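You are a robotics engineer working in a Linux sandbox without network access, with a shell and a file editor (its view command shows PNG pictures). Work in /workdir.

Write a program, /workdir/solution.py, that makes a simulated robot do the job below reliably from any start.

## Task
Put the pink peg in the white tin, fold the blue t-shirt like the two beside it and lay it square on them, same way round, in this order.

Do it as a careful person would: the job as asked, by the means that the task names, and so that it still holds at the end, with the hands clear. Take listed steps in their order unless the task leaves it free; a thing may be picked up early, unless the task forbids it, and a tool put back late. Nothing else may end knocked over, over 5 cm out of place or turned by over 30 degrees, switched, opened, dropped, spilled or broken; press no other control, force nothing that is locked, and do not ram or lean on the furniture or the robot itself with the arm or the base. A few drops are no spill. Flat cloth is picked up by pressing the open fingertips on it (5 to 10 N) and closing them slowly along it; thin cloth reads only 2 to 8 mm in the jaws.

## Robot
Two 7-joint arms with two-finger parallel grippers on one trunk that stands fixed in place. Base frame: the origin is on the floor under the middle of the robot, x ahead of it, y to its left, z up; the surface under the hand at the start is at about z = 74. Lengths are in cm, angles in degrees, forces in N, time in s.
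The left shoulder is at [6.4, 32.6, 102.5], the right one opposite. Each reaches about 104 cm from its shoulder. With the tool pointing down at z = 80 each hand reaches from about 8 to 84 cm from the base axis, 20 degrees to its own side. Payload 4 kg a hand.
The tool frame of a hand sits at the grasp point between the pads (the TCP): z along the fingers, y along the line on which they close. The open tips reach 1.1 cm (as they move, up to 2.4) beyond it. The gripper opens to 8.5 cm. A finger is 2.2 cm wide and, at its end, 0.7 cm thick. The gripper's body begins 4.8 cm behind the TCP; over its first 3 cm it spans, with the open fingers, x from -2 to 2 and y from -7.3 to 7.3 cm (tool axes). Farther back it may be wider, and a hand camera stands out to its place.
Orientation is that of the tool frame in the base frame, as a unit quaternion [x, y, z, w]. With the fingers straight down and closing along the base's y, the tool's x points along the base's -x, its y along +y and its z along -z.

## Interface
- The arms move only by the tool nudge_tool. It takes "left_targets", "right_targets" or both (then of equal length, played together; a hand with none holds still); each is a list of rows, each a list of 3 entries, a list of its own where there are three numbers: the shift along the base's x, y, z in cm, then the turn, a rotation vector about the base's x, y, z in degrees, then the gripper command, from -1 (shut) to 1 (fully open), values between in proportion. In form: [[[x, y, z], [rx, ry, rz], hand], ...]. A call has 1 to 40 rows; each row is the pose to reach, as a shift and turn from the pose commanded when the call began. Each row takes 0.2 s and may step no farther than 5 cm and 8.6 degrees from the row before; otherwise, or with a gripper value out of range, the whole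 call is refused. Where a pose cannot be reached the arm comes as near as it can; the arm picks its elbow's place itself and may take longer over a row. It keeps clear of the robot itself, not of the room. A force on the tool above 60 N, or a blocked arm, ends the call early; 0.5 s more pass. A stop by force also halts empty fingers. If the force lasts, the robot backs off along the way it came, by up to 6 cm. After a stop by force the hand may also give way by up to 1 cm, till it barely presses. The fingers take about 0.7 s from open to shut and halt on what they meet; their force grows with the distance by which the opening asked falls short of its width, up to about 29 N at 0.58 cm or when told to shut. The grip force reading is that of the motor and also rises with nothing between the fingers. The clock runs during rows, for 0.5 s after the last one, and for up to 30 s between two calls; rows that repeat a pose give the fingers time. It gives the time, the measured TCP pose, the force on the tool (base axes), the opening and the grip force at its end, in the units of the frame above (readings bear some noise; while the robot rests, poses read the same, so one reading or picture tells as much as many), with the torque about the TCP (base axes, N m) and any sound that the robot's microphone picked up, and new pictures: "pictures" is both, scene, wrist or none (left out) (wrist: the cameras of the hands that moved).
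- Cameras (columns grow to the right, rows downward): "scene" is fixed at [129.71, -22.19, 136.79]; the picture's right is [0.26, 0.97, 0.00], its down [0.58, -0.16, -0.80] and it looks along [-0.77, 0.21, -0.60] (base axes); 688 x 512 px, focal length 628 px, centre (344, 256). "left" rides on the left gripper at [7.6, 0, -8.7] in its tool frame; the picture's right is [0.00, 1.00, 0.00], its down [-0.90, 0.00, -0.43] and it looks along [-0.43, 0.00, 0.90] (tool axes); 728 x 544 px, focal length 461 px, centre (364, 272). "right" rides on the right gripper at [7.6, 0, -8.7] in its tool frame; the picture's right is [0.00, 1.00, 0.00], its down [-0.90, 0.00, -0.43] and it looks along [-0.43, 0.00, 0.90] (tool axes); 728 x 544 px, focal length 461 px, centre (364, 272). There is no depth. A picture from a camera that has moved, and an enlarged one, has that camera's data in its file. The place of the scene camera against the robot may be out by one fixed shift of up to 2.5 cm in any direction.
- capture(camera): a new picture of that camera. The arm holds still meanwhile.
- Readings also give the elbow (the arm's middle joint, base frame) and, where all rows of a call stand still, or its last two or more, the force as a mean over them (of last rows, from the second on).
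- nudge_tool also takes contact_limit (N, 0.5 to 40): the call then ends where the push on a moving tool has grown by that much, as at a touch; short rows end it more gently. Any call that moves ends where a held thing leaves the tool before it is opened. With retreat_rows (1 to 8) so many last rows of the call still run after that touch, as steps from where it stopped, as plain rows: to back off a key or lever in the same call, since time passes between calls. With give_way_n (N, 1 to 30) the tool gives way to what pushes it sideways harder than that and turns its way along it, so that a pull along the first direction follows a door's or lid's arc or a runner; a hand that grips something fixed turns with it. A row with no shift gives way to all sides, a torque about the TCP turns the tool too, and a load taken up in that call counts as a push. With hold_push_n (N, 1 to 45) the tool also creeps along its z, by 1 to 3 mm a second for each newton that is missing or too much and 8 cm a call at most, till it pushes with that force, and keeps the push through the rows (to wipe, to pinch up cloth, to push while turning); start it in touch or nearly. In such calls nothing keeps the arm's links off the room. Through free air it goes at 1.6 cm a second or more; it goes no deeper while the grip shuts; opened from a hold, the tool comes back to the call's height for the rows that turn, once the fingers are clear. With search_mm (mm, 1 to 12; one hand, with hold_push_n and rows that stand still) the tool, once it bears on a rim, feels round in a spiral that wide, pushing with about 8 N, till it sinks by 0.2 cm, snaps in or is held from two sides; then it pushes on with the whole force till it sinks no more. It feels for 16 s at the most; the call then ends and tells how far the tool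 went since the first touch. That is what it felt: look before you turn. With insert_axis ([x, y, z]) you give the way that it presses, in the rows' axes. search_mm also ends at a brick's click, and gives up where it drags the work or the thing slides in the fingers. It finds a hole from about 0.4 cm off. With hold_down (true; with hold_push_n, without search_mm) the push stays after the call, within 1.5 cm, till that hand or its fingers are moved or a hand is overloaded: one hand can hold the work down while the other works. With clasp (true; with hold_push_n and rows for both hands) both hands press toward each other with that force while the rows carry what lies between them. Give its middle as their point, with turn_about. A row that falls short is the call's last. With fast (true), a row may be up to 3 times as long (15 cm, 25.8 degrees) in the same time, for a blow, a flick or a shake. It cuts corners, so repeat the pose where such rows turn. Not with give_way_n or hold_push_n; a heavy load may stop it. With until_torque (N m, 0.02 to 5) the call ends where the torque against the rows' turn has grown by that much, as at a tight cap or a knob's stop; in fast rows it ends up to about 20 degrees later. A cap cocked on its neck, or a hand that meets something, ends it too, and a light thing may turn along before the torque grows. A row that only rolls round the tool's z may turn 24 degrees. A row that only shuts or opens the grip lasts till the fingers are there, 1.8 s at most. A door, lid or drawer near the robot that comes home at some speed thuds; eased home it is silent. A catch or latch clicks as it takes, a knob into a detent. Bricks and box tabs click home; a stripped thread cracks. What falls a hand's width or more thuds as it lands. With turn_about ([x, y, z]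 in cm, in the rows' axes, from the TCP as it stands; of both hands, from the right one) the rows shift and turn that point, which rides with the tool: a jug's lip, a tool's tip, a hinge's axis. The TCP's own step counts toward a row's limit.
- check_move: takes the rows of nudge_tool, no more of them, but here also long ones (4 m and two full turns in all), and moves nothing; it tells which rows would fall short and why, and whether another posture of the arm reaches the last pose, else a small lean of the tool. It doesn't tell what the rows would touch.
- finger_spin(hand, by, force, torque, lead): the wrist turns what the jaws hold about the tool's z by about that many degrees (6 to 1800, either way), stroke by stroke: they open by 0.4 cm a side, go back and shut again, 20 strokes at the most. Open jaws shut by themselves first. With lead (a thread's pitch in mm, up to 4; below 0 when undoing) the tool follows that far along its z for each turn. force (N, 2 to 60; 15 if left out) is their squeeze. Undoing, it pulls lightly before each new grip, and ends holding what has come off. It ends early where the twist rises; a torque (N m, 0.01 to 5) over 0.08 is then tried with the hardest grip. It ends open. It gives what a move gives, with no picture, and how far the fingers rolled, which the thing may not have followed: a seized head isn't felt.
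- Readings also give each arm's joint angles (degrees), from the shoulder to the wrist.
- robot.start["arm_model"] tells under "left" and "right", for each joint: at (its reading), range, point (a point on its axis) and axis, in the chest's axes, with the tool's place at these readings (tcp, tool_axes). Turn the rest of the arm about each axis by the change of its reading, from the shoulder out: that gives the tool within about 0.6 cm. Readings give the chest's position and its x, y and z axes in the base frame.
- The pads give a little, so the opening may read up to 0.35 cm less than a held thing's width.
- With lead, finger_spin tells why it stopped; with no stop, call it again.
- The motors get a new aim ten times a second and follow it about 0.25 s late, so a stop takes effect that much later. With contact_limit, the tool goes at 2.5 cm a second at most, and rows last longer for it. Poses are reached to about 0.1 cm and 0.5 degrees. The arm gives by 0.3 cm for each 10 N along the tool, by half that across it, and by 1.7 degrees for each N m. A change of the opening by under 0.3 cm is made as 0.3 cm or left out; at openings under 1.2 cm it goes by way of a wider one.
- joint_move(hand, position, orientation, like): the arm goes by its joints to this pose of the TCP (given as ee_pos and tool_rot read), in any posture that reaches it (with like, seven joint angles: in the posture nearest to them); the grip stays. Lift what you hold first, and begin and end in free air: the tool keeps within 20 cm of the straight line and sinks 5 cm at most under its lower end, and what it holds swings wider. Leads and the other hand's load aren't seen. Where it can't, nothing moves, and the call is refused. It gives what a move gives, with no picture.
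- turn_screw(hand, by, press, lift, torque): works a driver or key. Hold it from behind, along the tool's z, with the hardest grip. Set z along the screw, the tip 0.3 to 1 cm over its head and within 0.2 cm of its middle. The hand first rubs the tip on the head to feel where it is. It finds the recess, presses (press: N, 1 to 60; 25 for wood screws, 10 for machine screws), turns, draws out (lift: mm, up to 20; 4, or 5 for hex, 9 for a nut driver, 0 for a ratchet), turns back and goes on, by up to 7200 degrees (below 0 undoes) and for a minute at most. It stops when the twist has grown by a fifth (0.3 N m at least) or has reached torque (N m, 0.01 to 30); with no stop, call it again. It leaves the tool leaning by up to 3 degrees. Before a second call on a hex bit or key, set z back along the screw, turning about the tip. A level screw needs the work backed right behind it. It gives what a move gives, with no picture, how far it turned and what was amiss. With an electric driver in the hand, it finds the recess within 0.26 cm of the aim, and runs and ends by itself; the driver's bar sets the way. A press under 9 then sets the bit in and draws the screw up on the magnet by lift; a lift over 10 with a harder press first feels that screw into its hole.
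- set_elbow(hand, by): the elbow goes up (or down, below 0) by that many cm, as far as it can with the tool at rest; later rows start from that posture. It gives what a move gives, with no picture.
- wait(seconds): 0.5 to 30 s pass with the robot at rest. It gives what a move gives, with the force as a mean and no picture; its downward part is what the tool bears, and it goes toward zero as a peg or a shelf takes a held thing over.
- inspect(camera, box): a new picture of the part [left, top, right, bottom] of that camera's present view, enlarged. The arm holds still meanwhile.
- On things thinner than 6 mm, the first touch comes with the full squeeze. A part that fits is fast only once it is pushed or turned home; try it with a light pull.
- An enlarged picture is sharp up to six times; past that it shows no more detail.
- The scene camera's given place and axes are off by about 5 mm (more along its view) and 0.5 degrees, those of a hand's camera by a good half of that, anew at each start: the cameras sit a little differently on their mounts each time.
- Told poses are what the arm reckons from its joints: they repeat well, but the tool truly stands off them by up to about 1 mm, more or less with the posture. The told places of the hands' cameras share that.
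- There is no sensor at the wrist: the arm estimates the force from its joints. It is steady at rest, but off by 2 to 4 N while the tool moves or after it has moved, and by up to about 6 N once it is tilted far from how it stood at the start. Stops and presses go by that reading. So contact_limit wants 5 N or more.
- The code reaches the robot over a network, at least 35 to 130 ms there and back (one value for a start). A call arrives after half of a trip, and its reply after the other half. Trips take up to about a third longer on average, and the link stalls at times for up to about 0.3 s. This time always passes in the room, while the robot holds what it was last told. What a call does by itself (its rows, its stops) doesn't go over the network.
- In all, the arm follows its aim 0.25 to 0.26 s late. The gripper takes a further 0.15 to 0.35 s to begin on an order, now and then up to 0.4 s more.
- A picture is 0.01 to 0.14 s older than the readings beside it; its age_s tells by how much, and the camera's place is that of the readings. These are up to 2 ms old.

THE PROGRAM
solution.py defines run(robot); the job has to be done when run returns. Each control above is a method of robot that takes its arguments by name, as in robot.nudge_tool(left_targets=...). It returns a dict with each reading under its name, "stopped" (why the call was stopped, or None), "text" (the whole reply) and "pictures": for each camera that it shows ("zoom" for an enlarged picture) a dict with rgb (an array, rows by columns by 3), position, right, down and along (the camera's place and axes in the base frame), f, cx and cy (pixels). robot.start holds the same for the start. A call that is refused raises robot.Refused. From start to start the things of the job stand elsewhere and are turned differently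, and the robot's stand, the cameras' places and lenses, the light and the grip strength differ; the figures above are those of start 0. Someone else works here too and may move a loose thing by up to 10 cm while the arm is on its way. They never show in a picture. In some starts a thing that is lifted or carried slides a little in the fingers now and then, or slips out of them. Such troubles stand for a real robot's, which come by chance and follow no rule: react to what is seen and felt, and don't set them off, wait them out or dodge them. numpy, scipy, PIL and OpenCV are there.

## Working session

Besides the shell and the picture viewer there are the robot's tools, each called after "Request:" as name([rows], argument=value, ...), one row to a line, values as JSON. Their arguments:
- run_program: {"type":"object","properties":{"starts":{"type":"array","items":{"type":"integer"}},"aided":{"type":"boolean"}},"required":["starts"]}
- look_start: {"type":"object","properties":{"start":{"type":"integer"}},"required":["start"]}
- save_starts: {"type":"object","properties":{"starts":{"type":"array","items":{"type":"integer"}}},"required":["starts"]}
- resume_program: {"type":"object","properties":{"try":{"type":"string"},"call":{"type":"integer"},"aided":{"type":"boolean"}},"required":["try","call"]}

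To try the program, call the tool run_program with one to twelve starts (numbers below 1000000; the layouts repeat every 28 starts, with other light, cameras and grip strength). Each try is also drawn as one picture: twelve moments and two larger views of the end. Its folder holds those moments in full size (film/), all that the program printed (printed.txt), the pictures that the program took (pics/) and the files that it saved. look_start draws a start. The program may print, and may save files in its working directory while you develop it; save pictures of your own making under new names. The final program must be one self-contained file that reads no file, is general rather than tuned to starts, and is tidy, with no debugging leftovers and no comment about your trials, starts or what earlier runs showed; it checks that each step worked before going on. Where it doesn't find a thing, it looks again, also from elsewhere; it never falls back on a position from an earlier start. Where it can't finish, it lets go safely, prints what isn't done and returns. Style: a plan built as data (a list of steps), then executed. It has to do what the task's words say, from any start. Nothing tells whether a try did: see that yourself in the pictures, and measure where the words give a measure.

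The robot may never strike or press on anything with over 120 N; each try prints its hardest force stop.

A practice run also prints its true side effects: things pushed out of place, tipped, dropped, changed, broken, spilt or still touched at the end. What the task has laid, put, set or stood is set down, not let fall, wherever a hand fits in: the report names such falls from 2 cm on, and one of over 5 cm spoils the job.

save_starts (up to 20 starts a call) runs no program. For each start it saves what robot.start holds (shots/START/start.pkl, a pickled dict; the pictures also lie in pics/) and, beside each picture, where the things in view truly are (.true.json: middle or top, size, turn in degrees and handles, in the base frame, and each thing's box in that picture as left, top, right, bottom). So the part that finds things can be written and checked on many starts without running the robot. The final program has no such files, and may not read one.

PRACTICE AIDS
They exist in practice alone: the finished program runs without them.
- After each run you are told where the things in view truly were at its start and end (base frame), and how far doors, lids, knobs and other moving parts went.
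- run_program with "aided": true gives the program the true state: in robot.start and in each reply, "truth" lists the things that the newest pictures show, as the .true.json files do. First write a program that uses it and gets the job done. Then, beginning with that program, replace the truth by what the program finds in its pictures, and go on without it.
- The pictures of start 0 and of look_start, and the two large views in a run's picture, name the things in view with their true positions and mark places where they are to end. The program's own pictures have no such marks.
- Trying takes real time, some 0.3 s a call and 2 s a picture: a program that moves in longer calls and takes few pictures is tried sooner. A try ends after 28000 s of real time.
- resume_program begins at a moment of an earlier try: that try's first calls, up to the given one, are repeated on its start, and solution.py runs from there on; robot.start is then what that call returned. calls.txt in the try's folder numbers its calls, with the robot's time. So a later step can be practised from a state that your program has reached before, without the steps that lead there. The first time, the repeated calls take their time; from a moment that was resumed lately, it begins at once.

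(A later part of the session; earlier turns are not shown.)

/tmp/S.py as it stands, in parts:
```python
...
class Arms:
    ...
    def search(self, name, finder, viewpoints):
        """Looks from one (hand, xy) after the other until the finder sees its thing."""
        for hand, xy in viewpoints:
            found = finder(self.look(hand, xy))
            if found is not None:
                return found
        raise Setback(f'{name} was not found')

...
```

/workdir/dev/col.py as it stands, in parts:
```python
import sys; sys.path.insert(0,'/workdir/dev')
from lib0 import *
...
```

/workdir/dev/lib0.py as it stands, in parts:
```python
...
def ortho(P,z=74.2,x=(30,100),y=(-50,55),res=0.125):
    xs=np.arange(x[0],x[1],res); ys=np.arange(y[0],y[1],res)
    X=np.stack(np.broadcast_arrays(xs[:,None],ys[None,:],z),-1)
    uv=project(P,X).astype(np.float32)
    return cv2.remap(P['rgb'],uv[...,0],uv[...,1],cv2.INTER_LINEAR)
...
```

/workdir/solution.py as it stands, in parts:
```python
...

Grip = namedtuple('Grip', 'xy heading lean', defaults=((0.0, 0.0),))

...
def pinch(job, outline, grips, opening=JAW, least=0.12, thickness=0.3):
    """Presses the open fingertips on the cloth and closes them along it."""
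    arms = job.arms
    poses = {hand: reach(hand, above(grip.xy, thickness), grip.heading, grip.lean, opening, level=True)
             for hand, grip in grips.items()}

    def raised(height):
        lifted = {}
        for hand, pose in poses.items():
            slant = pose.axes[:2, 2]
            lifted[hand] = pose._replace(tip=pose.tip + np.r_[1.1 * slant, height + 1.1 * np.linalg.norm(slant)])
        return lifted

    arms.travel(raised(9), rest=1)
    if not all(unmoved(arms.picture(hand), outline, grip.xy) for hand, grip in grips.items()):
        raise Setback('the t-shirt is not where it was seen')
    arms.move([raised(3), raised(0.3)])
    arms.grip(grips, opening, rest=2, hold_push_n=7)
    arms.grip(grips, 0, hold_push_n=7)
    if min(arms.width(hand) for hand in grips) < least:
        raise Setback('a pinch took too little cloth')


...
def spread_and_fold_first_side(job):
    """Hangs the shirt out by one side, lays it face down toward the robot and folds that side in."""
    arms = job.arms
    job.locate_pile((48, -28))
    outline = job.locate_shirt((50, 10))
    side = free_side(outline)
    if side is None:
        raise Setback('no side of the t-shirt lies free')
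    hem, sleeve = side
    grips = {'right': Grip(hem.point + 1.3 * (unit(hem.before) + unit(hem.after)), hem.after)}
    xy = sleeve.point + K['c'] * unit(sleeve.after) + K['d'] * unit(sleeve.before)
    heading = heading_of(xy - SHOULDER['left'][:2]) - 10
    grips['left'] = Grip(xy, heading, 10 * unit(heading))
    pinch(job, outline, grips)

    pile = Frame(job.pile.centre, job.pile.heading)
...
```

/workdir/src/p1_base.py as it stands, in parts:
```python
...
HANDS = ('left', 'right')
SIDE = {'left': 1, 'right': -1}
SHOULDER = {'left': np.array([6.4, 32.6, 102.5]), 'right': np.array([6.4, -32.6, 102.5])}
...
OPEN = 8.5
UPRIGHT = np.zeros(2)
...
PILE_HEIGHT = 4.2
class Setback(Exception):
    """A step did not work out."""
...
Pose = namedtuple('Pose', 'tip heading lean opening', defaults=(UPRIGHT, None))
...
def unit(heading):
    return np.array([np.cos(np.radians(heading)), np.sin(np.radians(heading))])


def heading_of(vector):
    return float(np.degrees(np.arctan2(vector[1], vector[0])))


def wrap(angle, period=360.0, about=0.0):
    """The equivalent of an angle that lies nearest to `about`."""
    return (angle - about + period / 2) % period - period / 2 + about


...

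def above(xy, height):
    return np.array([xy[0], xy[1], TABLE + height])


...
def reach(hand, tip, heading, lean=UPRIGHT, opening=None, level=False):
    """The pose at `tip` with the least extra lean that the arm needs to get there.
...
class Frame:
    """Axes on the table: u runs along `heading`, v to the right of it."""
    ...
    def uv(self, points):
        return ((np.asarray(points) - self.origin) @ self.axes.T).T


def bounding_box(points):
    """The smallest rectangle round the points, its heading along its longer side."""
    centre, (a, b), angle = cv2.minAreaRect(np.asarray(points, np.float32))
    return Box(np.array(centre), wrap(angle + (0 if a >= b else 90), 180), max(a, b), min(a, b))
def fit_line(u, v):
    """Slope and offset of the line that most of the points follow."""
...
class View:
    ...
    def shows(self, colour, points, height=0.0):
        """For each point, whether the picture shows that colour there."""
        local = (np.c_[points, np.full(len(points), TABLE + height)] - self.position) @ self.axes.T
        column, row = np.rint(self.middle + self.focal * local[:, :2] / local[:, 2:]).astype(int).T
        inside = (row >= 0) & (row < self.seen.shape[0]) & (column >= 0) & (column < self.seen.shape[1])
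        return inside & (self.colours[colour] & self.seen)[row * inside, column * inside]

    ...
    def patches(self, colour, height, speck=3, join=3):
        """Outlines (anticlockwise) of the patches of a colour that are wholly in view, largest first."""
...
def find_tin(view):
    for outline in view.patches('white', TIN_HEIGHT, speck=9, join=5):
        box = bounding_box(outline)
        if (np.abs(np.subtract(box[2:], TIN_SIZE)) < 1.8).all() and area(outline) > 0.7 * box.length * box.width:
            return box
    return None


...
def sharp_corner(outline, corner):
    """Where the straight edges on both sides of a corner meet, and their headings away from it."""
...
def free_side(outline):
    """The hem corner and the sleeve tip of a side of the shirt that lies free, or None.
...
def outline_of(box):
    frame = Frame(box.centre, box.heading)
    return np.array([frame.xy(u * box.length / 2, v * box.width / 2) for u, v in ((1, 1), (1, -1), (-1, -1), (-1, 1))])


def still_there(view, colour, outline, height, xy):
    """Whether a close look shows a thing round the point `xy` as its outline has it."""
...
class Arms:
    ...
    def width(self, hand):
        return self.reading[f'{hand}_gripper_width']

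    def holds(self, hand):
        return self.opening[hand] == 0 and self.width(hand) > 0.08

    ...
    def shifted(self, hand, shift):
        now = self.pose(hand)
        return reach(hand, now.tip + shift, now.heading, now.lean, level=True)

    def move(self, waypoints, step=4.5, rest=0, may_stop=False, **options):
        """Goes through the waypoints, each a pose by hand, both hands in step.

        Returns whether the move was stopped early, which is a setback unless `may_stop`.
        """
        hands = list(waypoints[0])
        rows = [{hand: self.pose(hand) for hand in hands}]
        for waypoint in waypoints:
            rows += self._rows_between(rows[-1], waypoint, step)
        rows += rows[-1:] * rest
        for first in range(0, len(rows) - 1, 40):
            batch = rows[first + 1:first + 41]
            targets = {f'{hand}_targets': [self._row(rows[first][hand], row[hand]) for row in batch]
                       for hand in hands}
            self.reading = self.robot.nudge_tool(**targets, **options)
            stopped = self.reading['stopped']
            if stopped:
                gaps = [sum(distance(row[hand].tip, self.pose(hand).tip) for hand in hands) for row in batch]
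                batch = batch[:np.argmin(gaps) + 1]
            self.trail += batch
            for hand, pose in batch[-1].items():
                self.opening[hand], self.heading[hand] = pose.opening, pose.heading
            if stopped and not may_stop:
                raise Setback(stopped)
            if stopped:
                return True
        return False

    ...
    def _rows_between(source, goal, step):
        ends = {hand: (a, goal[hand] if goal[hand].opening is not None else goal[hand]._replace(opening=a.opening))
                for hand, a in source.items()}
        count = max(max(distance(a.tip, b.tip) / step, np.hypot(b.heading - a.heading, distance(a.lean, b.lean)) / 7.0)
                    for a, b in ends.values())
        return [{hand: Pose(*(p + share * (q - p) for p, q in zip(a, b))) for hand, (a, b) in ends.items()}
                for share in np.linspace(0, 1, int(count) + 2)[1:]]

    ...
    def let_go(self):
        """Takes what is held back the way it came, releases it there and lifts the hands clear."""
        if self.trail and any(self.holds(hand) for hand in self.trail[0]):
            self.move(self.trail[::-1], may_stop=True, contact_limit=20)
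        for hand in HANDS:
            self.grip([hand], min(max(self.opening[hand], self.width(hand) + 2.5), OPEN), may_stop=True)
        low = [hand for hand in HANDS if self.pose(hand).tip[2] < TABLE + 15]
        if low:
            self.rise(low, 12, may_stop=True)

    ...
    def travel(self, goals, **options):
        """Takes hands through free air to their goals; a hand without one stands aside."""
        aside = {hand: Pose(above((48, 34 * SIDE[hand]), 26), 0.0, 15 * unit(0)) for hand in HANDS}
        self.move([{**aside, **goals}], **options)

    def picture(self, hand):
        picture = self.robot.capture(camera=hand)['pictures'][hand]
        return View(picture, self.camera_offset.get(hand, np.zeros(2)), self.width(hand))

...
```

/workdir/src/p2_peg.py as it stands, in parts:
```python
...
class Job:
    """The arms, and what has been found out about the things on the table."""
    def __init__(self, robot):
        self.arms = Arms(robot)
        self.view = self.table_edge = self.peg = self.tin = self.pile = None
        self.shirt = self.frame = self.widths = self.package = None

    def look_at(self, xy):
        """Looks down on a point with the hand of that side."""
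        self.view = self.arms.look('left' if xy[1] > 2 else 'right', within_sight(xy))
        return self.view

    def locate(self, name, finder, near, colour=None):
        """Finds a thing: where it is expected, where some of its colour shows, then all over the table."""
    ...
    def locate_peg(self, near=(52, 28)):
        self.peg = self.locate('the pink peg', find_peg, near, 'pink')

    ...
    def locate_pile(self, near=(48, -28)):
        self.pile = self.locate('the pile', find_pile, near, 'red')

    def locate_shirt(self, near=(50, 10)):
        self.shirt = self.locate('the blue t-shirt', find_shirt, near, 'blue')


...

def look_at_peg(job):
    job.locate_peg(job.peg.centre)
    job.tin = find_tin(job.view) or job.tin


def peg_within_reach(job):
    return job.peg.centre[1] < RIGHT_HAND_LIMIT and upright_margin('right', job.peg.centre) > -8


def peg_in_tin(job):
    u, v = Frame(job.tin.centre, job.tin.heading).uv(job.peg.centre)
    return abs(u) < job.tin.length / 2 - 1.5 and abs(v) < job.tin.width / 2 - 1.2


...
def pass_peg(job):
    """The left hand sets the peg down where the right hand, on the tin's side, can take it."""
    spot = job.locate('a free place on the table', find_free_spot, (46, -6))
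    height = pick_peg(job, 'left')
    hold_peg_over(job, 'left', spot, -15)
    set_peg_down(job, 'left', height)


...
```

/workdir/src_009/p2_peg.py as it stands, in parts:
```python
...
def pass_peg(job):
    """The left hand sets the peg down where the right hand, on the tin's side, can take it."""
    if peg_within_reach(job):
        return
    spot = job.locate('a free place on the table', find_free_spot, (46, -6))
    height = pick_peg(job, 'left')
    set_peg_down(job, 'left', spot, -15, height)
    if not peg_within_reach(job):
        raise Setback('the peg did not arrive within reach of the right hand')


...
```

View /workdir/view/a.png

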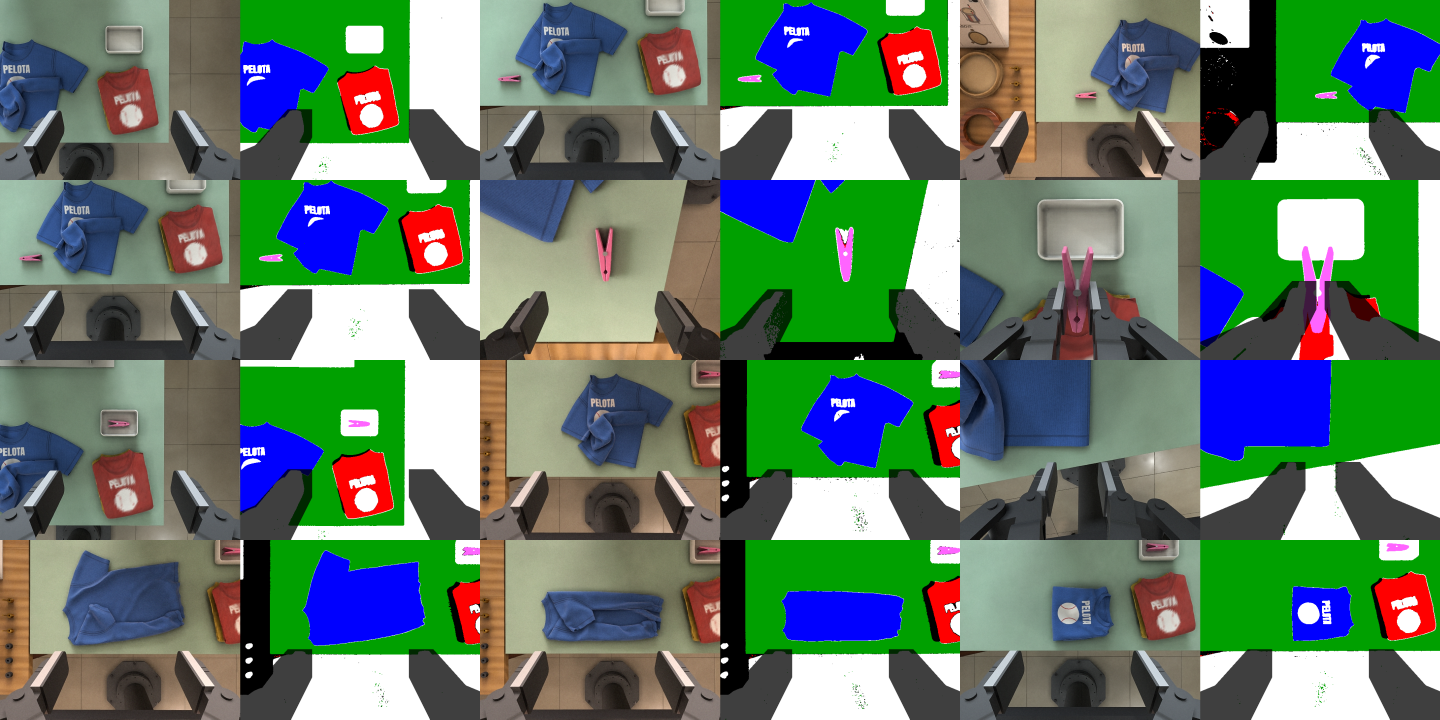

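```bash
cd /workdir && cat > src/p3_cloth.py <<'EOF'
# ---------------------------------------------------------------- the t-shirt

K = dict(c=1.8, d=1.2, DU=30.6, dv=8.7, vt=31.0, hem1=-4.0, sl1=2.4, sweep1=3.0, lift1=0.5, hs1=1.6, open1=3.0,
         c2=1.8, d2=1.2, end2=-3.0, hem2=-0.5, sweep2=4.5, lift2=0.0, hs2=1.9, hh2=1.3, open2=3.0, arc2=0.9,
         w3=4.0, in3=1.6, side3=1.6, end3=0.5, sweep3=3.5, lift3=1.0, h3=2.8, arc3=0.8, lean3=0,
         w4=6.0, in4=2.0, side4=2.0, t4=-11.0, e4=0.3, h4=1.3, open4=4.5, turn4=1.0, tilt4=16, sweep4=0.0, span4=0.3)

Grip = namedtuple('Grip', 'xy heading lean', defaults=(UPRIGHT,))

SHIRT_LENGTH = 43.3
FOLDED_WIDTH = 18.6
LAY_HEADING = 100.0
TOLERANCE = 2.5


def pinch(job, grips, opening=3.5, least=0.12, thickness=0.3):
    """Presses the open fingertips on the cloth and closes them along it."""
    arms = job.arms
    poses = {hand: reach(hand, above(grip.xy, thickness), grip.heading, grip.lean, opening, level=True)
             for hand, grip in grips.items()}

    def raised(height):
        lifted = {}
        for hand, pose in poses.items():
            slant = 1.1 * np.radians(pose.lean)
            lifted[hand] = pose._replace(tip=pose.tip + np.r_[slant, height + np.linalg.norm(slant)])
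        return lifted

    arms.travel(raised(9), rest=1)
    if not all(still_there(arms.picture(hand), 'blue', job.shirt, 0.4, grip.xy) for hand, grip in grips.items()):
        raise Setback('the t-shirt is not where it was seen')
    arms.move([raised(3), raised(0.3)])
    arms.grip(grips, opening, rest=2, hold_push_n=7)
    arms.grip(grips, 0, hold_push_n=7)
    if min(arms.width(hand) for hand in grips) < least:
        raise Setback('a pinch took too little cloth')


def carry(job, waypoints, **options):
    job.arms.move(waypoints, **options)
    if not all(job.arms.holds(hand) for hand in HANDS):
        raise Setback('the t-shirt slipped out of the fingers')


def release(job, opening, stroke):
    """Opens both hands, strokes the pinched edge out flat, and lifts them clear."""
    arms = job.arms
    arms.grip(HANDS, opening)
    arms.move([{hand: arms.shifted(hand, stroke + (0, 0, height)) for hand in HANDS} for height in (0, 2.5)], step=1.5)
    arms.rise(HANDS, 7)


def spread_and_fold_first_side(job):
    """Hangs the shirt out by one side, lays it face down toward the robot and folds that side in."""
    arms, job.frame = job.arms, None
    job.locate_pile()
    job.locate_shirt()
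    side = free_side(job.shirt)
    if side is None:
        raise Setback('no side of the t-shirt lies free')
    hem, sleeve = side
    corner = hem.point + 1.3 * (unit(hem.before) + unit(hem.after))
    cuff = sleeve.point + K['c'] * unit(sleeve.after) + K['d'] * unit(sleeve.before)
    heading = heading_of(cuff - SHOULDER['left'][:2]) - 10
    ducking = np.clip(2.2 * (corner[0] - 40), 0, 28) * (hem.after < 45)
    pinch(job, {'left': Grip(cuff, heading, 10 * unit(heading)),
                'right': Grip(corner, hem.after, ducking * unit(hem.after + 15))})

    pile_side = outline_of(job.pile)[:, 1].max()
    middle = np.array([max(51.0, job.table_edge + 15.5), max(8.0, pile_side + 10.5 + SHIRT_LENGTH / 2)])
    frame = Frame(middle - SHIRT_LENGTH / 2 * unit(LAY_HEADING), LAY_HEADING)
    forward = unit(LAY_HEADING - 90)
    span, lead, far, near = K['DU'], K['dv'], K['vt'], -13.0
    hanging_heading = {'left': 25.0, 'right': 45.0}
    final_heading = {'left': wrap(heading + LAY_HEADING + 61 - sleeve.after), 'right': LAY_HEADING}

    def hands(hem_v, hem_height, sleeve_v, sleeve_height, lean=0.0, turned=0.0, slack=0.0):
        tips = {'right': above(frame.xy(1.3 + slack, hem_v), hem_height),
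                'left': above(frame.xy(1.3 + span - slack, sleeve_v), sleeve_height)}
        return {hand: reach(hand, tips[hand], blend(hanging_heading[hand], final_heading[hand], turned), lean * forward)
                for hand in HANDS}

    def hanging(v, height, lean, slack=0.0):
        return hands(v, height, v, height + lead, lean, slack=slack)

    halfway = (cuff + frame.xy(1.3 + span, far - 4)) / 2
    swung = unit((heading_of(cuff - corner) + LAY_HEADING) / 2)
    carry(job, [{'left': arms.shifted('left', (-1, 2, 10)), 'right': arms.shifted('right', (0, 0, 6))}])
    carry(job, [{'left': reach('left', above(halfway, 28), 0, 30 * unit(0)),
                 'right': reach('right', above(halfway - 30 * swung, 22), 15, max(ducking, 15) * unit(15))},
                hanging(far - 3, 42.5, 42, 0.3), hanging(far, 42, 45, 0.3)], rest=3)
    carry(job, [hanging(far, 37.5, 45, 0.3), hanging(far - 9, 30, 40, 0.2), hanging(near + 4, 5, 8),
                hands(near, 1.5, near - lead, 3)], step=3.5)
    carry(job, [hands(blend(near, K['hem1'], share), 1.2 + 3.8 * rise,
                      blend(near - lead, K['sl1'], share), K['hs1'] + (2.5 + lead) * rise, turned=share)
                for share, rise in arc(6)], step=3.5)
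    release(job, K['open1'], np.r_[K['sweep1'] * forward, K['lift1']])
    job.frame = frame


def first_side_folded(job):
    """Whether the shirt lies face down with a straight fold; the frame is set on that fold."""
    if job.frame is None:
        return False
    job.locate_shirt(job.frame.xy(SHIRT_LENGTH / 2, -7))
    u, v = job.frame.uv(job.shirt)
    near = (v < -5) & (u > 3) & (u < 36)
    job.frame = job.frame.along(fit_line(u[near], v[near]))
    hem, sleeve = (job.frame.uv(corner.point) for corner in far_corners(job))
    u, v = job.frame.uv(job.shirt)
    collar = v[u > u.max() - 1.2]
    log('M1 hem', hem.round(1), 'tip', sleeve.round(1), 'top', round(u.max(), 1), 'collar',
        round(collar.min(), 1), round(collar.max(), 1), 'line', round(job.frame.heading, 1), 'vmin', round(v.min(), 1))
    return (not shows_print(job) and abs(np.ptp(u) - SHIRT_LENGTH) < 4 and v.min() > -3
            and abs(hem[1] - 25) < 4 and abs(sleeve[1] - 34.5) < 5)


def shows_print(job):
    (x0, y0), (x1, y1) = job.shirt.min(axis=0), job.shirt.max(axis=0)
    inside = [(x, y) for x in np.arange(x0, x1) for y in np.arange(y0, y1)
              if cv2.pointPolygonTest(job.shirt.astype(np.float32), (x, y), True) > 1.5]
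    return job.view.shows('white', np.array(inside), 1.0).sum() > 15


def far_corners(job):
    """The hem corner and the sleeve tip of the side that is still to be folded."""
    u, v = job.frame.uv(job.shirt)
    return [sharp_corner(job.shirt, job.shirt[np.argmax(v + slant * u)]) for slant in (-1.0, 0.15)]


def fold_second_side(job):
    frame = job.frame
    hem, sleeve = far_corners(job)
    points = {'right': hem.point + 1.3 * (unit(hem.before) + unit(hem.after)),
              'left': sleeve.point + K['c2'] * unit(sleeve.after) + K['d2'] * unit(sleeve.before)}
    start = {hand: frame.uv(points[hand]) for hand in HANDS}
    if start['right'][1] < FOLDED_WIDTH + 1 or start['left'][1] < FOLDED_WIDTH + 8:
        raise Setback('the second side of the t-shirt does not lie flat')
    headings = {'left': frame.heading - 175, 'right': frame.heading}
    pinch(job, {hand: Grip(points[hand], headings[hand]) for hand in HANDS})

    top = frame.uv(job.shirt)[0].max()
    flat = {'right': start['right'],
            'left': np.array([top - 11.0 + 0.48 * K['c2'] - 0.87 * K['d2'], start['right'][1] + 10.9 - 0.87 * K['c2'] - 0.48 * K['d2']])}
    landing = {'left': K['hs2'], 'right': K['hh2']}
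    short = {'left': -K['end2'], 'right': -K['hem2']}

    def pose(hand, share, rise):
        u, v = blend(start[hand], flat[hand], min(1.0, 2.7 * share))
        radius = flat[hand][1] - 1.5 - FOLDED_WIDTH
        xy = frame.xy(u, blend(v, FOLDED_WIDTH - radius + short[hand], share))
        return reach(hand, above(xy, blend(0.5, landing[hand], share) + K['arc2'] * radius * rise), headings[hand])

    job.arms.rise(HANDS, 1.0)
    carry(job, [{hand: pose(hand, share, rise) for hand in HANDS} for share, rise in arc(7)], step=3.5)
    release(job, K['open2'], np.r_[K['sweep2'] * unit(frame.heading + 90), K['lift2']])


def straighten_frame(job, middle, first, last):
    """The frame along the middle of the shirt's two long edges, and its width at two places."""
    u, v = job.frame.uv(job.shirt)
    body = (u > first) & (u < last)
    near, far = (fit_line(u[body & side], v[body & side]) for side in (v < middle, v > middle))
    return job.frame.along((near + far) / 2), np.polyval(far - near, [first, last])


def second_side_folded(job):
    """Whether the shirt is a strip; if so, the frame is set at the middle of its hem."""
    job.locate_shirt(job.frame.xy(SHIRT_LENGTH / 2, 3))
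    frame, job.widths = straighten_frame(job, FOLDED_WIDTH / 2, 4, 36)
    u, v = frame.uv(job.shirt)
    log('M2 width', job.widths.round(1), 'head', round(frame.heading, 1), 'v', round(v.min(), 1), round(v.max(), 1), 'u', round(u.min(), 1), round(u.max(), 1))
    if np.abs(job.widths - FOLDED_WIDTH).max() > 4.5 or np.abs(v).max() > FOLDED_WIDTH / 2 + 4.5:
        return False
    job.frame = Frame(frame.xy(np.median(u[(u < 10) & (np.abs(v) < 7)]), 0), frame.heading)
    return True


def fold_in_half(job):
    """Takes the shoulders and brings the collar end down onto the hem."""
    frame = job.frame
    u, v = frame.uv(job.shirt)
    across = {hand: SIDE[hand] * (job.widths[1] / 2 - K['side3']) for hand in HANDS}
    start = {hand: u[np.abs(v - across[hand]) < 0.5].max() - K['in3'] for hand in HANDS}
    if min(start.values()) < SHIRT_LENGTH - 9:
        raise Setback('the shoulders of the t-shirt do not lie flat')
    log('M2 start', np.round(list(start.values()), 1), round(u.max(), 1))
    headings = {'left': frame.heading - 90, 'right': frame.heading + 90}
    leans = {'left': (UPRIGHT, K['lean3'] * unit(frame.heading)), 'right': (24 * unit(frame.heading - 83), 14 * unit(frame.heading - 45))}
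    pinch(job, {hand: Grip(frame.xy(start[hand], across[hand]), headings[hand], leans[hand][0]) for hand in HANDS}, K['w3'])

    def pose(hand, share, rise):
        end = u.max() - start[hand] + K['end3']
        height = blend(0.5, K['h3'], share) + K['arc3'] * rise * (start[hand] - end) / 2
        return reach(hand, above(frame.xy(blend(start[hand], end, share), across[hand]), height),
                     headings[hand], blend(*leans[hand], share))

    job.arms.rise(HANDS, 1.0)
    carry(job, [{hand: pose(hand, share, rise) for hand in HANDS} for share, rise in arc(9)], step=3.5)
    release(job, 3.0, np.r_[-K['sweep3'] * unit(frame.heading), K['lift3']])


def folded_in_half(job):
    job.locate_shirt(job.frame.xy(SHIRT_LENGTH / 4, -6))
    job.frame, job.widths = straighten_frame(job, 0, 4, 17)
    u, v = job.frame.uv(job.shirt)
    log('M3 width', job.widths.round(1), 'head', round(job.frame.heading, 1), 'v', round(v.min(), 1), round(v.max(), 1), 'u', round(u.min(), 1), round(u.max(), 1))
    if np.ptp(u) > SHIRT_LENGTH / 2 + 7:
        job.frame, job.widths = straighten_frame(job, 0, 4, 36)
        return False
    return shows_print(job)


def lay_on_pile(job):
    """Takes all layers at the two open corners, lets the fold hang, and lays it down fold first."""
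    arms, frame = job.arms, job.frame
    u, v = frame.uv(job.shirt)
    if u.min() < -7 or u.max() > SHIRT_LENGTH / 2 + 7 or np.abs(v).max() > FOLDED_WIDTH / 2 + 4.5:
        raise Setback('the folded t-shirt does not lie flat on the table')
    job.locate_pile(job.pile.centre - (3, 0))
    half_span = job.widths[0] / 2 - K['side4']
    held = max(0.0, 2 * u.max() - SHIRT_LENGTH + 1.6) + K['in4']
    headings = {'left': frame.heading - 135, 'right': frame.heading - 45}
    tilts = {'left': 10, 'right': K['tilt4']}
    log('M4 held', round(held, 1))
    pinch(job, {hand: Grip(frame.xy(held, SIDE[hand] * half_span), headings[hand], tilts[hand] * unit(headings[hand]))
                for hand in HANDS}, K['w4'], least=0.5, thickness=0.6)

    pile = Frame(job.pile.centre, job.pile.heading)
    source, hang = frame.heading - 180, u.max() - held

    def hands(middle, height, share=1.0):
        heading = blend(source, pile.heading, share)
        leans = {'left': 15 * unit(heading - 90), 'right': 16 * unit(heading + 110)}
        return {hand: reach(hand, above(middle + SIDE[hand] * (half_span - K['span4']) * unit(heading + 90), height),
                            headings[hand] + K['turn4'] * (heading - source), leans[hand]) for hand in HANDS}

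    lifted, fold = frame.xy(held + 12, 0), K['t4']
    end = hang - np.ptp(u) / 2 + K['e4']
    carry(job, [hands(frame.xy(held + 4, 0), 10, 0), hands(lifted, 24, 0), hands((lifted + pile.xy(fold, 0)) / 2, 30, 0.5),
                hands(pile.xy(fold, 0), 29)], step=3, rest=2)
    if not still_there(arms.picture('left'), 'red', outline_of(job.pile), PILE_HEIGHT - 0.4, job.pile.centre):
        raise Setback('the pile is not where it was seen')
    carry(job, [hands(pile.xy(fold, 0), PILE_HEIGHT + hang - 0.5), hands(pile.xy(fold + 6, 0), PILE_HEIGHT + hang - 4),
                hands(pile.xy(end - 3, 0), PILE_HEIGHT + 4.3), hands(pile.xy(end, 0), PILE_HEIGHT + K['h4'])], step=2.5)
    release(job, K['open4'], np.r_[K['sweep4'] * unit(pile.heading), 0.5])


def lies_on_pile(job):
    job.look_at(job.pile.centre)
    outlines = job.view.patches('blue', PILE_HEIGHT + 1.5, join=5)
    if outlines:
        u, v = Frame(job.pile.centre, job.pile.heading).uv(outlines[0])
        edges = np.array([-u.min(), u.max(), -v.min(), v.max()]) - np.repeat([job.pile.length, job.pile.width], 2) / 2
        log('M5 edges', edges.round(1), 'pile', np.round(job.pile[1:], 1))
        if np.abs(edges).max() < TOLERANCE + 0.5:
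            return True
    job.locate_shirt(job.frame.xy(SHIRT_LENGTH / 4, -6))
    return False


EOF
cat > src/p4_plan.py <<'EOF'
# ---------------------------------------------------------------- the plan

Step = namedtuple('Step', 'goal act check tries')

PLAN = [
    Step('find the tin and the peg', survey, lambda job: job.peg is not None, 2),
    Step('bring the peg within reach of the right hand', pass_peg, peg_passed, 5),
    Step('put the pink peg in the white tin', put_peg_in_tin, peg_in_tin, 6),
    Step('spread the t-shirt and fold its first side', spread_and_fold_first_side, first_side_folded, 5),
    Step('fold the second side', fold_second_side, second_side_folded, 3),
    Step('fold the t-shirt in half', fold_in_half, folded_in_half, 3),
    Step('lay the t-shirt square on the pile', lay_on_pile, lies_on_pile, 4),
]


def attempt(job, action):
    """Runs an action or a check; after a setback, lets go safely and returns False."""
    try:
        return action(job)
    except (Setback, job.arms.robot.Refused) as setback:
        print(f'Setback: {setback}')
        job.arms.let_go()
        return False


def carry_out(job, step):
    for _ in range(step.tries):
        attempt(job, step.act)
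        if attempt(job, step.check):
            return True
    return False


def run(robot):
    job = Job(robot)
    for number, step in enumerate(PLAN):
        if not carry_out(job, step):
            print('Not done: ' + '; '.join(left.goal for left in PLAN[number:]))
            return
    print('Done: the peg is in the tin and the folded t-shirt lies on the pile.')
EOF
python - <<'EOF'
s=open('/workdir/src/p1_base.py').read()
s=s.replace('''def above(xy, height):''','''def blend(start, end, share):
    return start + share * (end - start)


def arc(count):
    """Points along a half circle: the share of the way across, and of the height."""
    angles = np.linspace(0, np.pi, count + 1)[1:]
    return list(zip((1 - np.cos(angles)) / 2, np.sin(angles)))


def above(xy, height):''')
s=s.replace('''        return ((np.asarray(points) - self.origin) @ self.axes.T).T
''','''        return ((np.asarray(points) - self.origin) @ self.axes.T).T

    def along(self, line):
        """The frame whose u runs along a line, given by its slope and offset in this one."""
        return Frame(self.xy(0, line[1]), self.heading - np.degrees(np.arctan(line[0])))
''')
s=s.replace("Pose(*(p + share * (q - p) for p, q in zip(a, b)))","Pose(*(blend(p, q, share) for p, q in zip(a, b)))")
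s=s.replace("stroke + (0, 0, height)","stroke + (0, 0, height)")
s=s.replace('''            self.move(self.trail[::-1], may_stop=True, contact_limit=20)
        for hand in HANDS:
            self.grip([hand], min(max(self.opening[hand], self.width(hand) + 2.5), OPEN), may_stop=True)
''','''            self.move(self.trail[::-1], may_stop=True, contact_limit=20)
        self.move([{hand: self.pose(hand)._replace(opening=min(self.width(hand) + 3, OPEN)) for hand in HANDS}],
                  may_stop=True)
''')
s=s.replace('''            self.trail += batch
''','''            self.trail += [{**{hand: self.pose(hand) for hand in HANDS}, **row} for row in batch]
''')
s=s.replace("if self.trail and any(self.holds(hand) for hand in self.trail[0]):","if self.trail and any(self.holds(hand) for hand in HANDS):")
open('/workdir/src/p1_base.py','w').write(s)
s=open('/workdir/src/p2_peg.py').read()
s=s.replace('''def look_at_peg(job):
    job.locate_peg(job.peg.centre)
    job.tin = find_tin(job.view) or job.tin


''','')
s=s.replace('''def peg_in_tin(job):
''','''def peg_passed(job):
    job.locate_peg(job.peg.centre)
    return peg_within_reach(job)


def peg_in_tin(job):
    job.locate_peg(job.peg.centre)
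    job.tin = find_tin(job.view) or job.tin
''')
s=s.replace('''    spot = job.locate('a free''','''    if peg_within_reach(job):
        return
    spot = job.locate('a free''')
s=s.replace("self.shirt = self.frame = self.widths = self.package = None","self.shirt = self.frame = self.widths = None")
open('/workdir/src/p2_peg.py','w').write(s)
EOF
cat > dev/hooks.py <<'EOF'


# ================================================================ dev hooks
import os, pickle, traceback
def log(*a):
    with open('log.txt','a') as f: print(*a,file=f)
def startno(): return int(os.getcwd().split('start')[-1].split('_')[0])
TRUTH={}; TAG=['']
class Spy:
    def __init__(s,r): s.r=r; s.start=r.start; s.Refused=r.Refused; s.n=0; s.note(r.start); s.L=r.start
    def note(s,d):
        for t in d.get('truth',[]): TRUTH[t['name']]=t
    def rep(s,k,L):
        s.n+=1; s.note(L); s.L=L
        log(f"{s.n} {k} t={L['t']:.1f}",*[f"|{h[0]} {np.round(L[h+'_ee_pos'],1).tolist()} Fz={L[h+'_contact_force'][2]} w={L[h+'_gripper_width']} j={np.round(L[h+'_joint angles']).astype(int).tolist()}".replace(', ',',') for h in HANDS],'STOP '+L['stopped'] if L['stopped'] else '', 'SHORT '+' '.join(x for x in L['text'].split('\n') if 'short' in x or 'reach' in x)[:200] if 'short' in L['text'] or 'reach' in L['text'] else '')
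        return L
    def nudge_tool(s,**k): return s.rep('mv',s.r.nudge_tool(**k))
    def joint_move(s,**k): return s.rep('jm',s.r.joint_move(**k))
    def wait(s,**k): return s.rep('wait',s.r.wait(**k))
    def capture(s,camera):
        d=s.r.capture(camera=camera); s.n+=1; s.note(d); P=d['pictures'][camera]; P['w']=s.L[camera+'_gripper_width']
        name=f'{s.n:03d}_{TAG[0]}_{camera}.pkl'; pickle.dump(P,open(name,'wb')); log(s.n,'shot',name)
        t=TRUTH.get('blue t-shirt')
        if t and TAG[0][:1]=='k': log('   truth',{k:v for k,v in t.items() if k not in('box','name')}); pickle.dump(TRUTH,open('truth.pkl','wb'))
        return d
def traced(f):
    def g(*a,**k):
        r=f(*a,**k); log('   ',f.__name__,np.round(np.r_[r.centre,r[1:]],2).tolist() if isinstance(r,Box) else (np.round(r,2).tolist() if isinstance(r,np.ndarray) and r.size<5 else type(r).__name__)); return r
    return g
for _n in('find_peg','find_tin','find_pile','find_free_spot'): globals()[_n]=traced(globals()[_n])
def tagged(f,tag):
    def g(job):
        TAG[0]=tag; log('==',tag,f.__name__)
        try: r=f(job)
        except Exception as e: log('SETBACK',repr(e)); raise
        if r is False: log('CHECK FAILED',tag)
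        return r
    return g
PLAN=[s._replace(act=tagged(s.act,f'p{i}' if i<3 else f'c{i-2}'),check=tagged(s.check,f'q{i}' if i<3 else f'k{i-2}')) for i,s in enumerate(PLAN)]
_run=run
def run(robot):
    v=VAR.get(startno(),{}); K.update(v); log('VAR',v)
    _run(Spy(robot))
EOF
cat > dev/sm.py <<'EOF'
import sys,glob,re,pickle,os,numpy as np
# compact summary of a run's logs
for R in sorted(glob.glob(f'/workdir/runs/{sys.argv[1]}_start*'),key=lambda r:int(r.split('start')[1])):
    if sys.argv[2:] and R.split('start')[1] not in sys.argv[2:]: continue
    L=open(R+'/log.txt').read().split('\n'); print('#',R.split('start')[1],L[0][4:].replace("'","").replace(': ','=')); st=''; pw=(9,9); out=''
    for l in L:
        if l.startswith('=='):
            st=l[3:5]
            if st[0]=='c' and out: print('  ',out); out=''
        w=[float(x) for x in re.findall(r' w=([\d.]+)',l)]
        if len(w)==2:
            if max(w)<1.5 and min(pw)>1.5 and st[0]=='c': out+=f'{st} {w} '
            pw=w
        if 'truth' in l and 'top_z' in l: out+='z'+re.search(r"top_z': ([\d.]+)",l).group(1)+' '
        if l.startswith('M'): out+=re.sub(r' +',' ',l[3:])+' '
        if 'SETBACK' in l or 'FAILED' in l: print('   !!',st,l[:150])
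        if 'STOP' in l or 'SHORT' in l: print('   !',l.split()[0],st,l[max(l.find('STOP'),l.find('SHORT')):].replace('out of reach, approached as far as the arm can','')[:120])
    print('  ',out)
    if os.path.exists(R+'/truth.pkl'):
        T=pickle.load(open(R+'/truth.pkl','rb')); b=T['blue t-shirt']; r=T['folded red t-shirt']
        a=np.radians(r['yaw']+90); A=np.array([[np.cos(a),np.sin(a)],[np.sin(a),-np.cos(a)]]); f=lambda p:(A@(np.array(p[:2])-r['centre'][:2])).round(1).tolist()
        print('   TRUE size',b.get('size'),'centre',f(b['centre']),'yaw',b.get('yaw'),r['yaw'],'neck',f(b['neck']),'corners',[f(c) for c in b['corners']],'red',r.get('size'))
EOF
cat > dev/st.py <<'EOF'
import sys,glob,pickle; sys.path.insert(0,'/workdir/dev')
from lib0 import *
# st.py run [stages 1234] [starts] : zoomed ortho of the check picture after each cloth step
run=sys.argv[1]; stages=(sys.argv[2] if len(sys.argv)>2 else '1234'); only=sys.argv[3:]
rows=[]; res=float(__import__('os').environ.get('RES',.13))
for R in sorted(glob.glob(f'/workdir/runs/{run}_start*'),key=lambda r:int(r.split('start')[1])):
    if only and R.split('start')[1] not in only: continue
    row=[]; ok=False
    for st in stages:
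        fs=sorted(glob.glob(R+f'/*_k{st}_*.pkl')); fs=fs[:1] if st=='4' else fs[-1:]
        hx,hy={'1':(20,25),'2':(13,25),'3':(13,15),'4':(16,14)}[st]
        if len(stages)>1: hx=20 if '1' in stages else 16
        if not fs: row.append(np.zeros((int(2*hx/res),int(2*hy/res),3),np.uint8)); continue
        P=pickle.load(open(fs[0],'rb')); z={'1':74.4,'2':74.6,'3':75,'4':79}[st]; ok=True
        o=ortho(P,z).astype(int); m=(o[...,2]>o[...,0]*1.5+5)&(o[...,2]>o[...,1]*1.2)
        m=cv2.morphologyEx(m.astype(np.uint8),cv2.MORPH_OPEN,np.ones((7,7)))
        r,c=np.nonzero(m); cx,cy=(round(30+(r.min()+r.max())/16),round(-50+(c.min()+c.max())/16)) if len(r) else (60,0)
        kw=dict(x=(cx-hx,cx+hx),y=(cy-hy,cy+hy),res=res)
        im=ortho(P,z,**kw); im=np.clip(im*(190/np.percentile(im,90)),0,255).astype(np.uint8)[::-1,::-1].copy()
        cv2.putText(im,R.split('start')[-1],(5,20),0,.6,(0,0,0),2); row.append(im[:int(2*hx/res),:int(2*hy/res)])
    if ok: rows.append(np.hstack(row))
n=min(len(rows),max(1,1650//rows[0].shape[1]))
while len(rows)%n: rows.append(np.zeros_like(rows[0]))
cv2.imwrite('/workdir/view/a.png',np.vstack([np.hstack(rows[i:i+n]) for i in range(0,len(rows),n)])[...,::-1])
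EOF
cat > dev/var.py <<'EOF'
VAR={
 2:{}, 22:{}, 19:{}, 18:{},
 29:dict(c=2.8,d=.85,DU=31.3,dv=8.0,sl1=1.7,sweep3=0,end3=-1,turn4=0.8),
 38:dict(sweep1=4.5,lift1=0,hs1=1.3,lift3=0,end3=1.5,w4=7,in4=2.4,side4=2.4),
 55:dict(c=1.4,d=1.2,dv=9.0,DU=30.4,sl1=2.7,w3=3.5,in3=1.2,w4=5,in4=1.6,side4=1.6),
 35:dict(sweep1=0,open1=4,lean3=20,sweep4=2.5,open4=3.5,h4=2.0),
}
EOF
cat > dev/build.sh <<'EOF'
cd /workdir && cat src/p1_base.py src/p2_peg.py src/p3_cloth.py src/p4_plan.py dev/hooks.py dev/var.py > solution.py && python -c "
import ast,sys; ast.parse(open('solution.py').read())
import importlib.util as u; s=u.spec_from_file_location('S','solution.py'); m=u.module_from_spec(s); s.loader.exec_module(m); print('ok')"
EOF
sh dev/build.sh; python -m pyflakes solution.py 2>&1 | head
```

```text
ok
python3.13: No module named pyflakes
```

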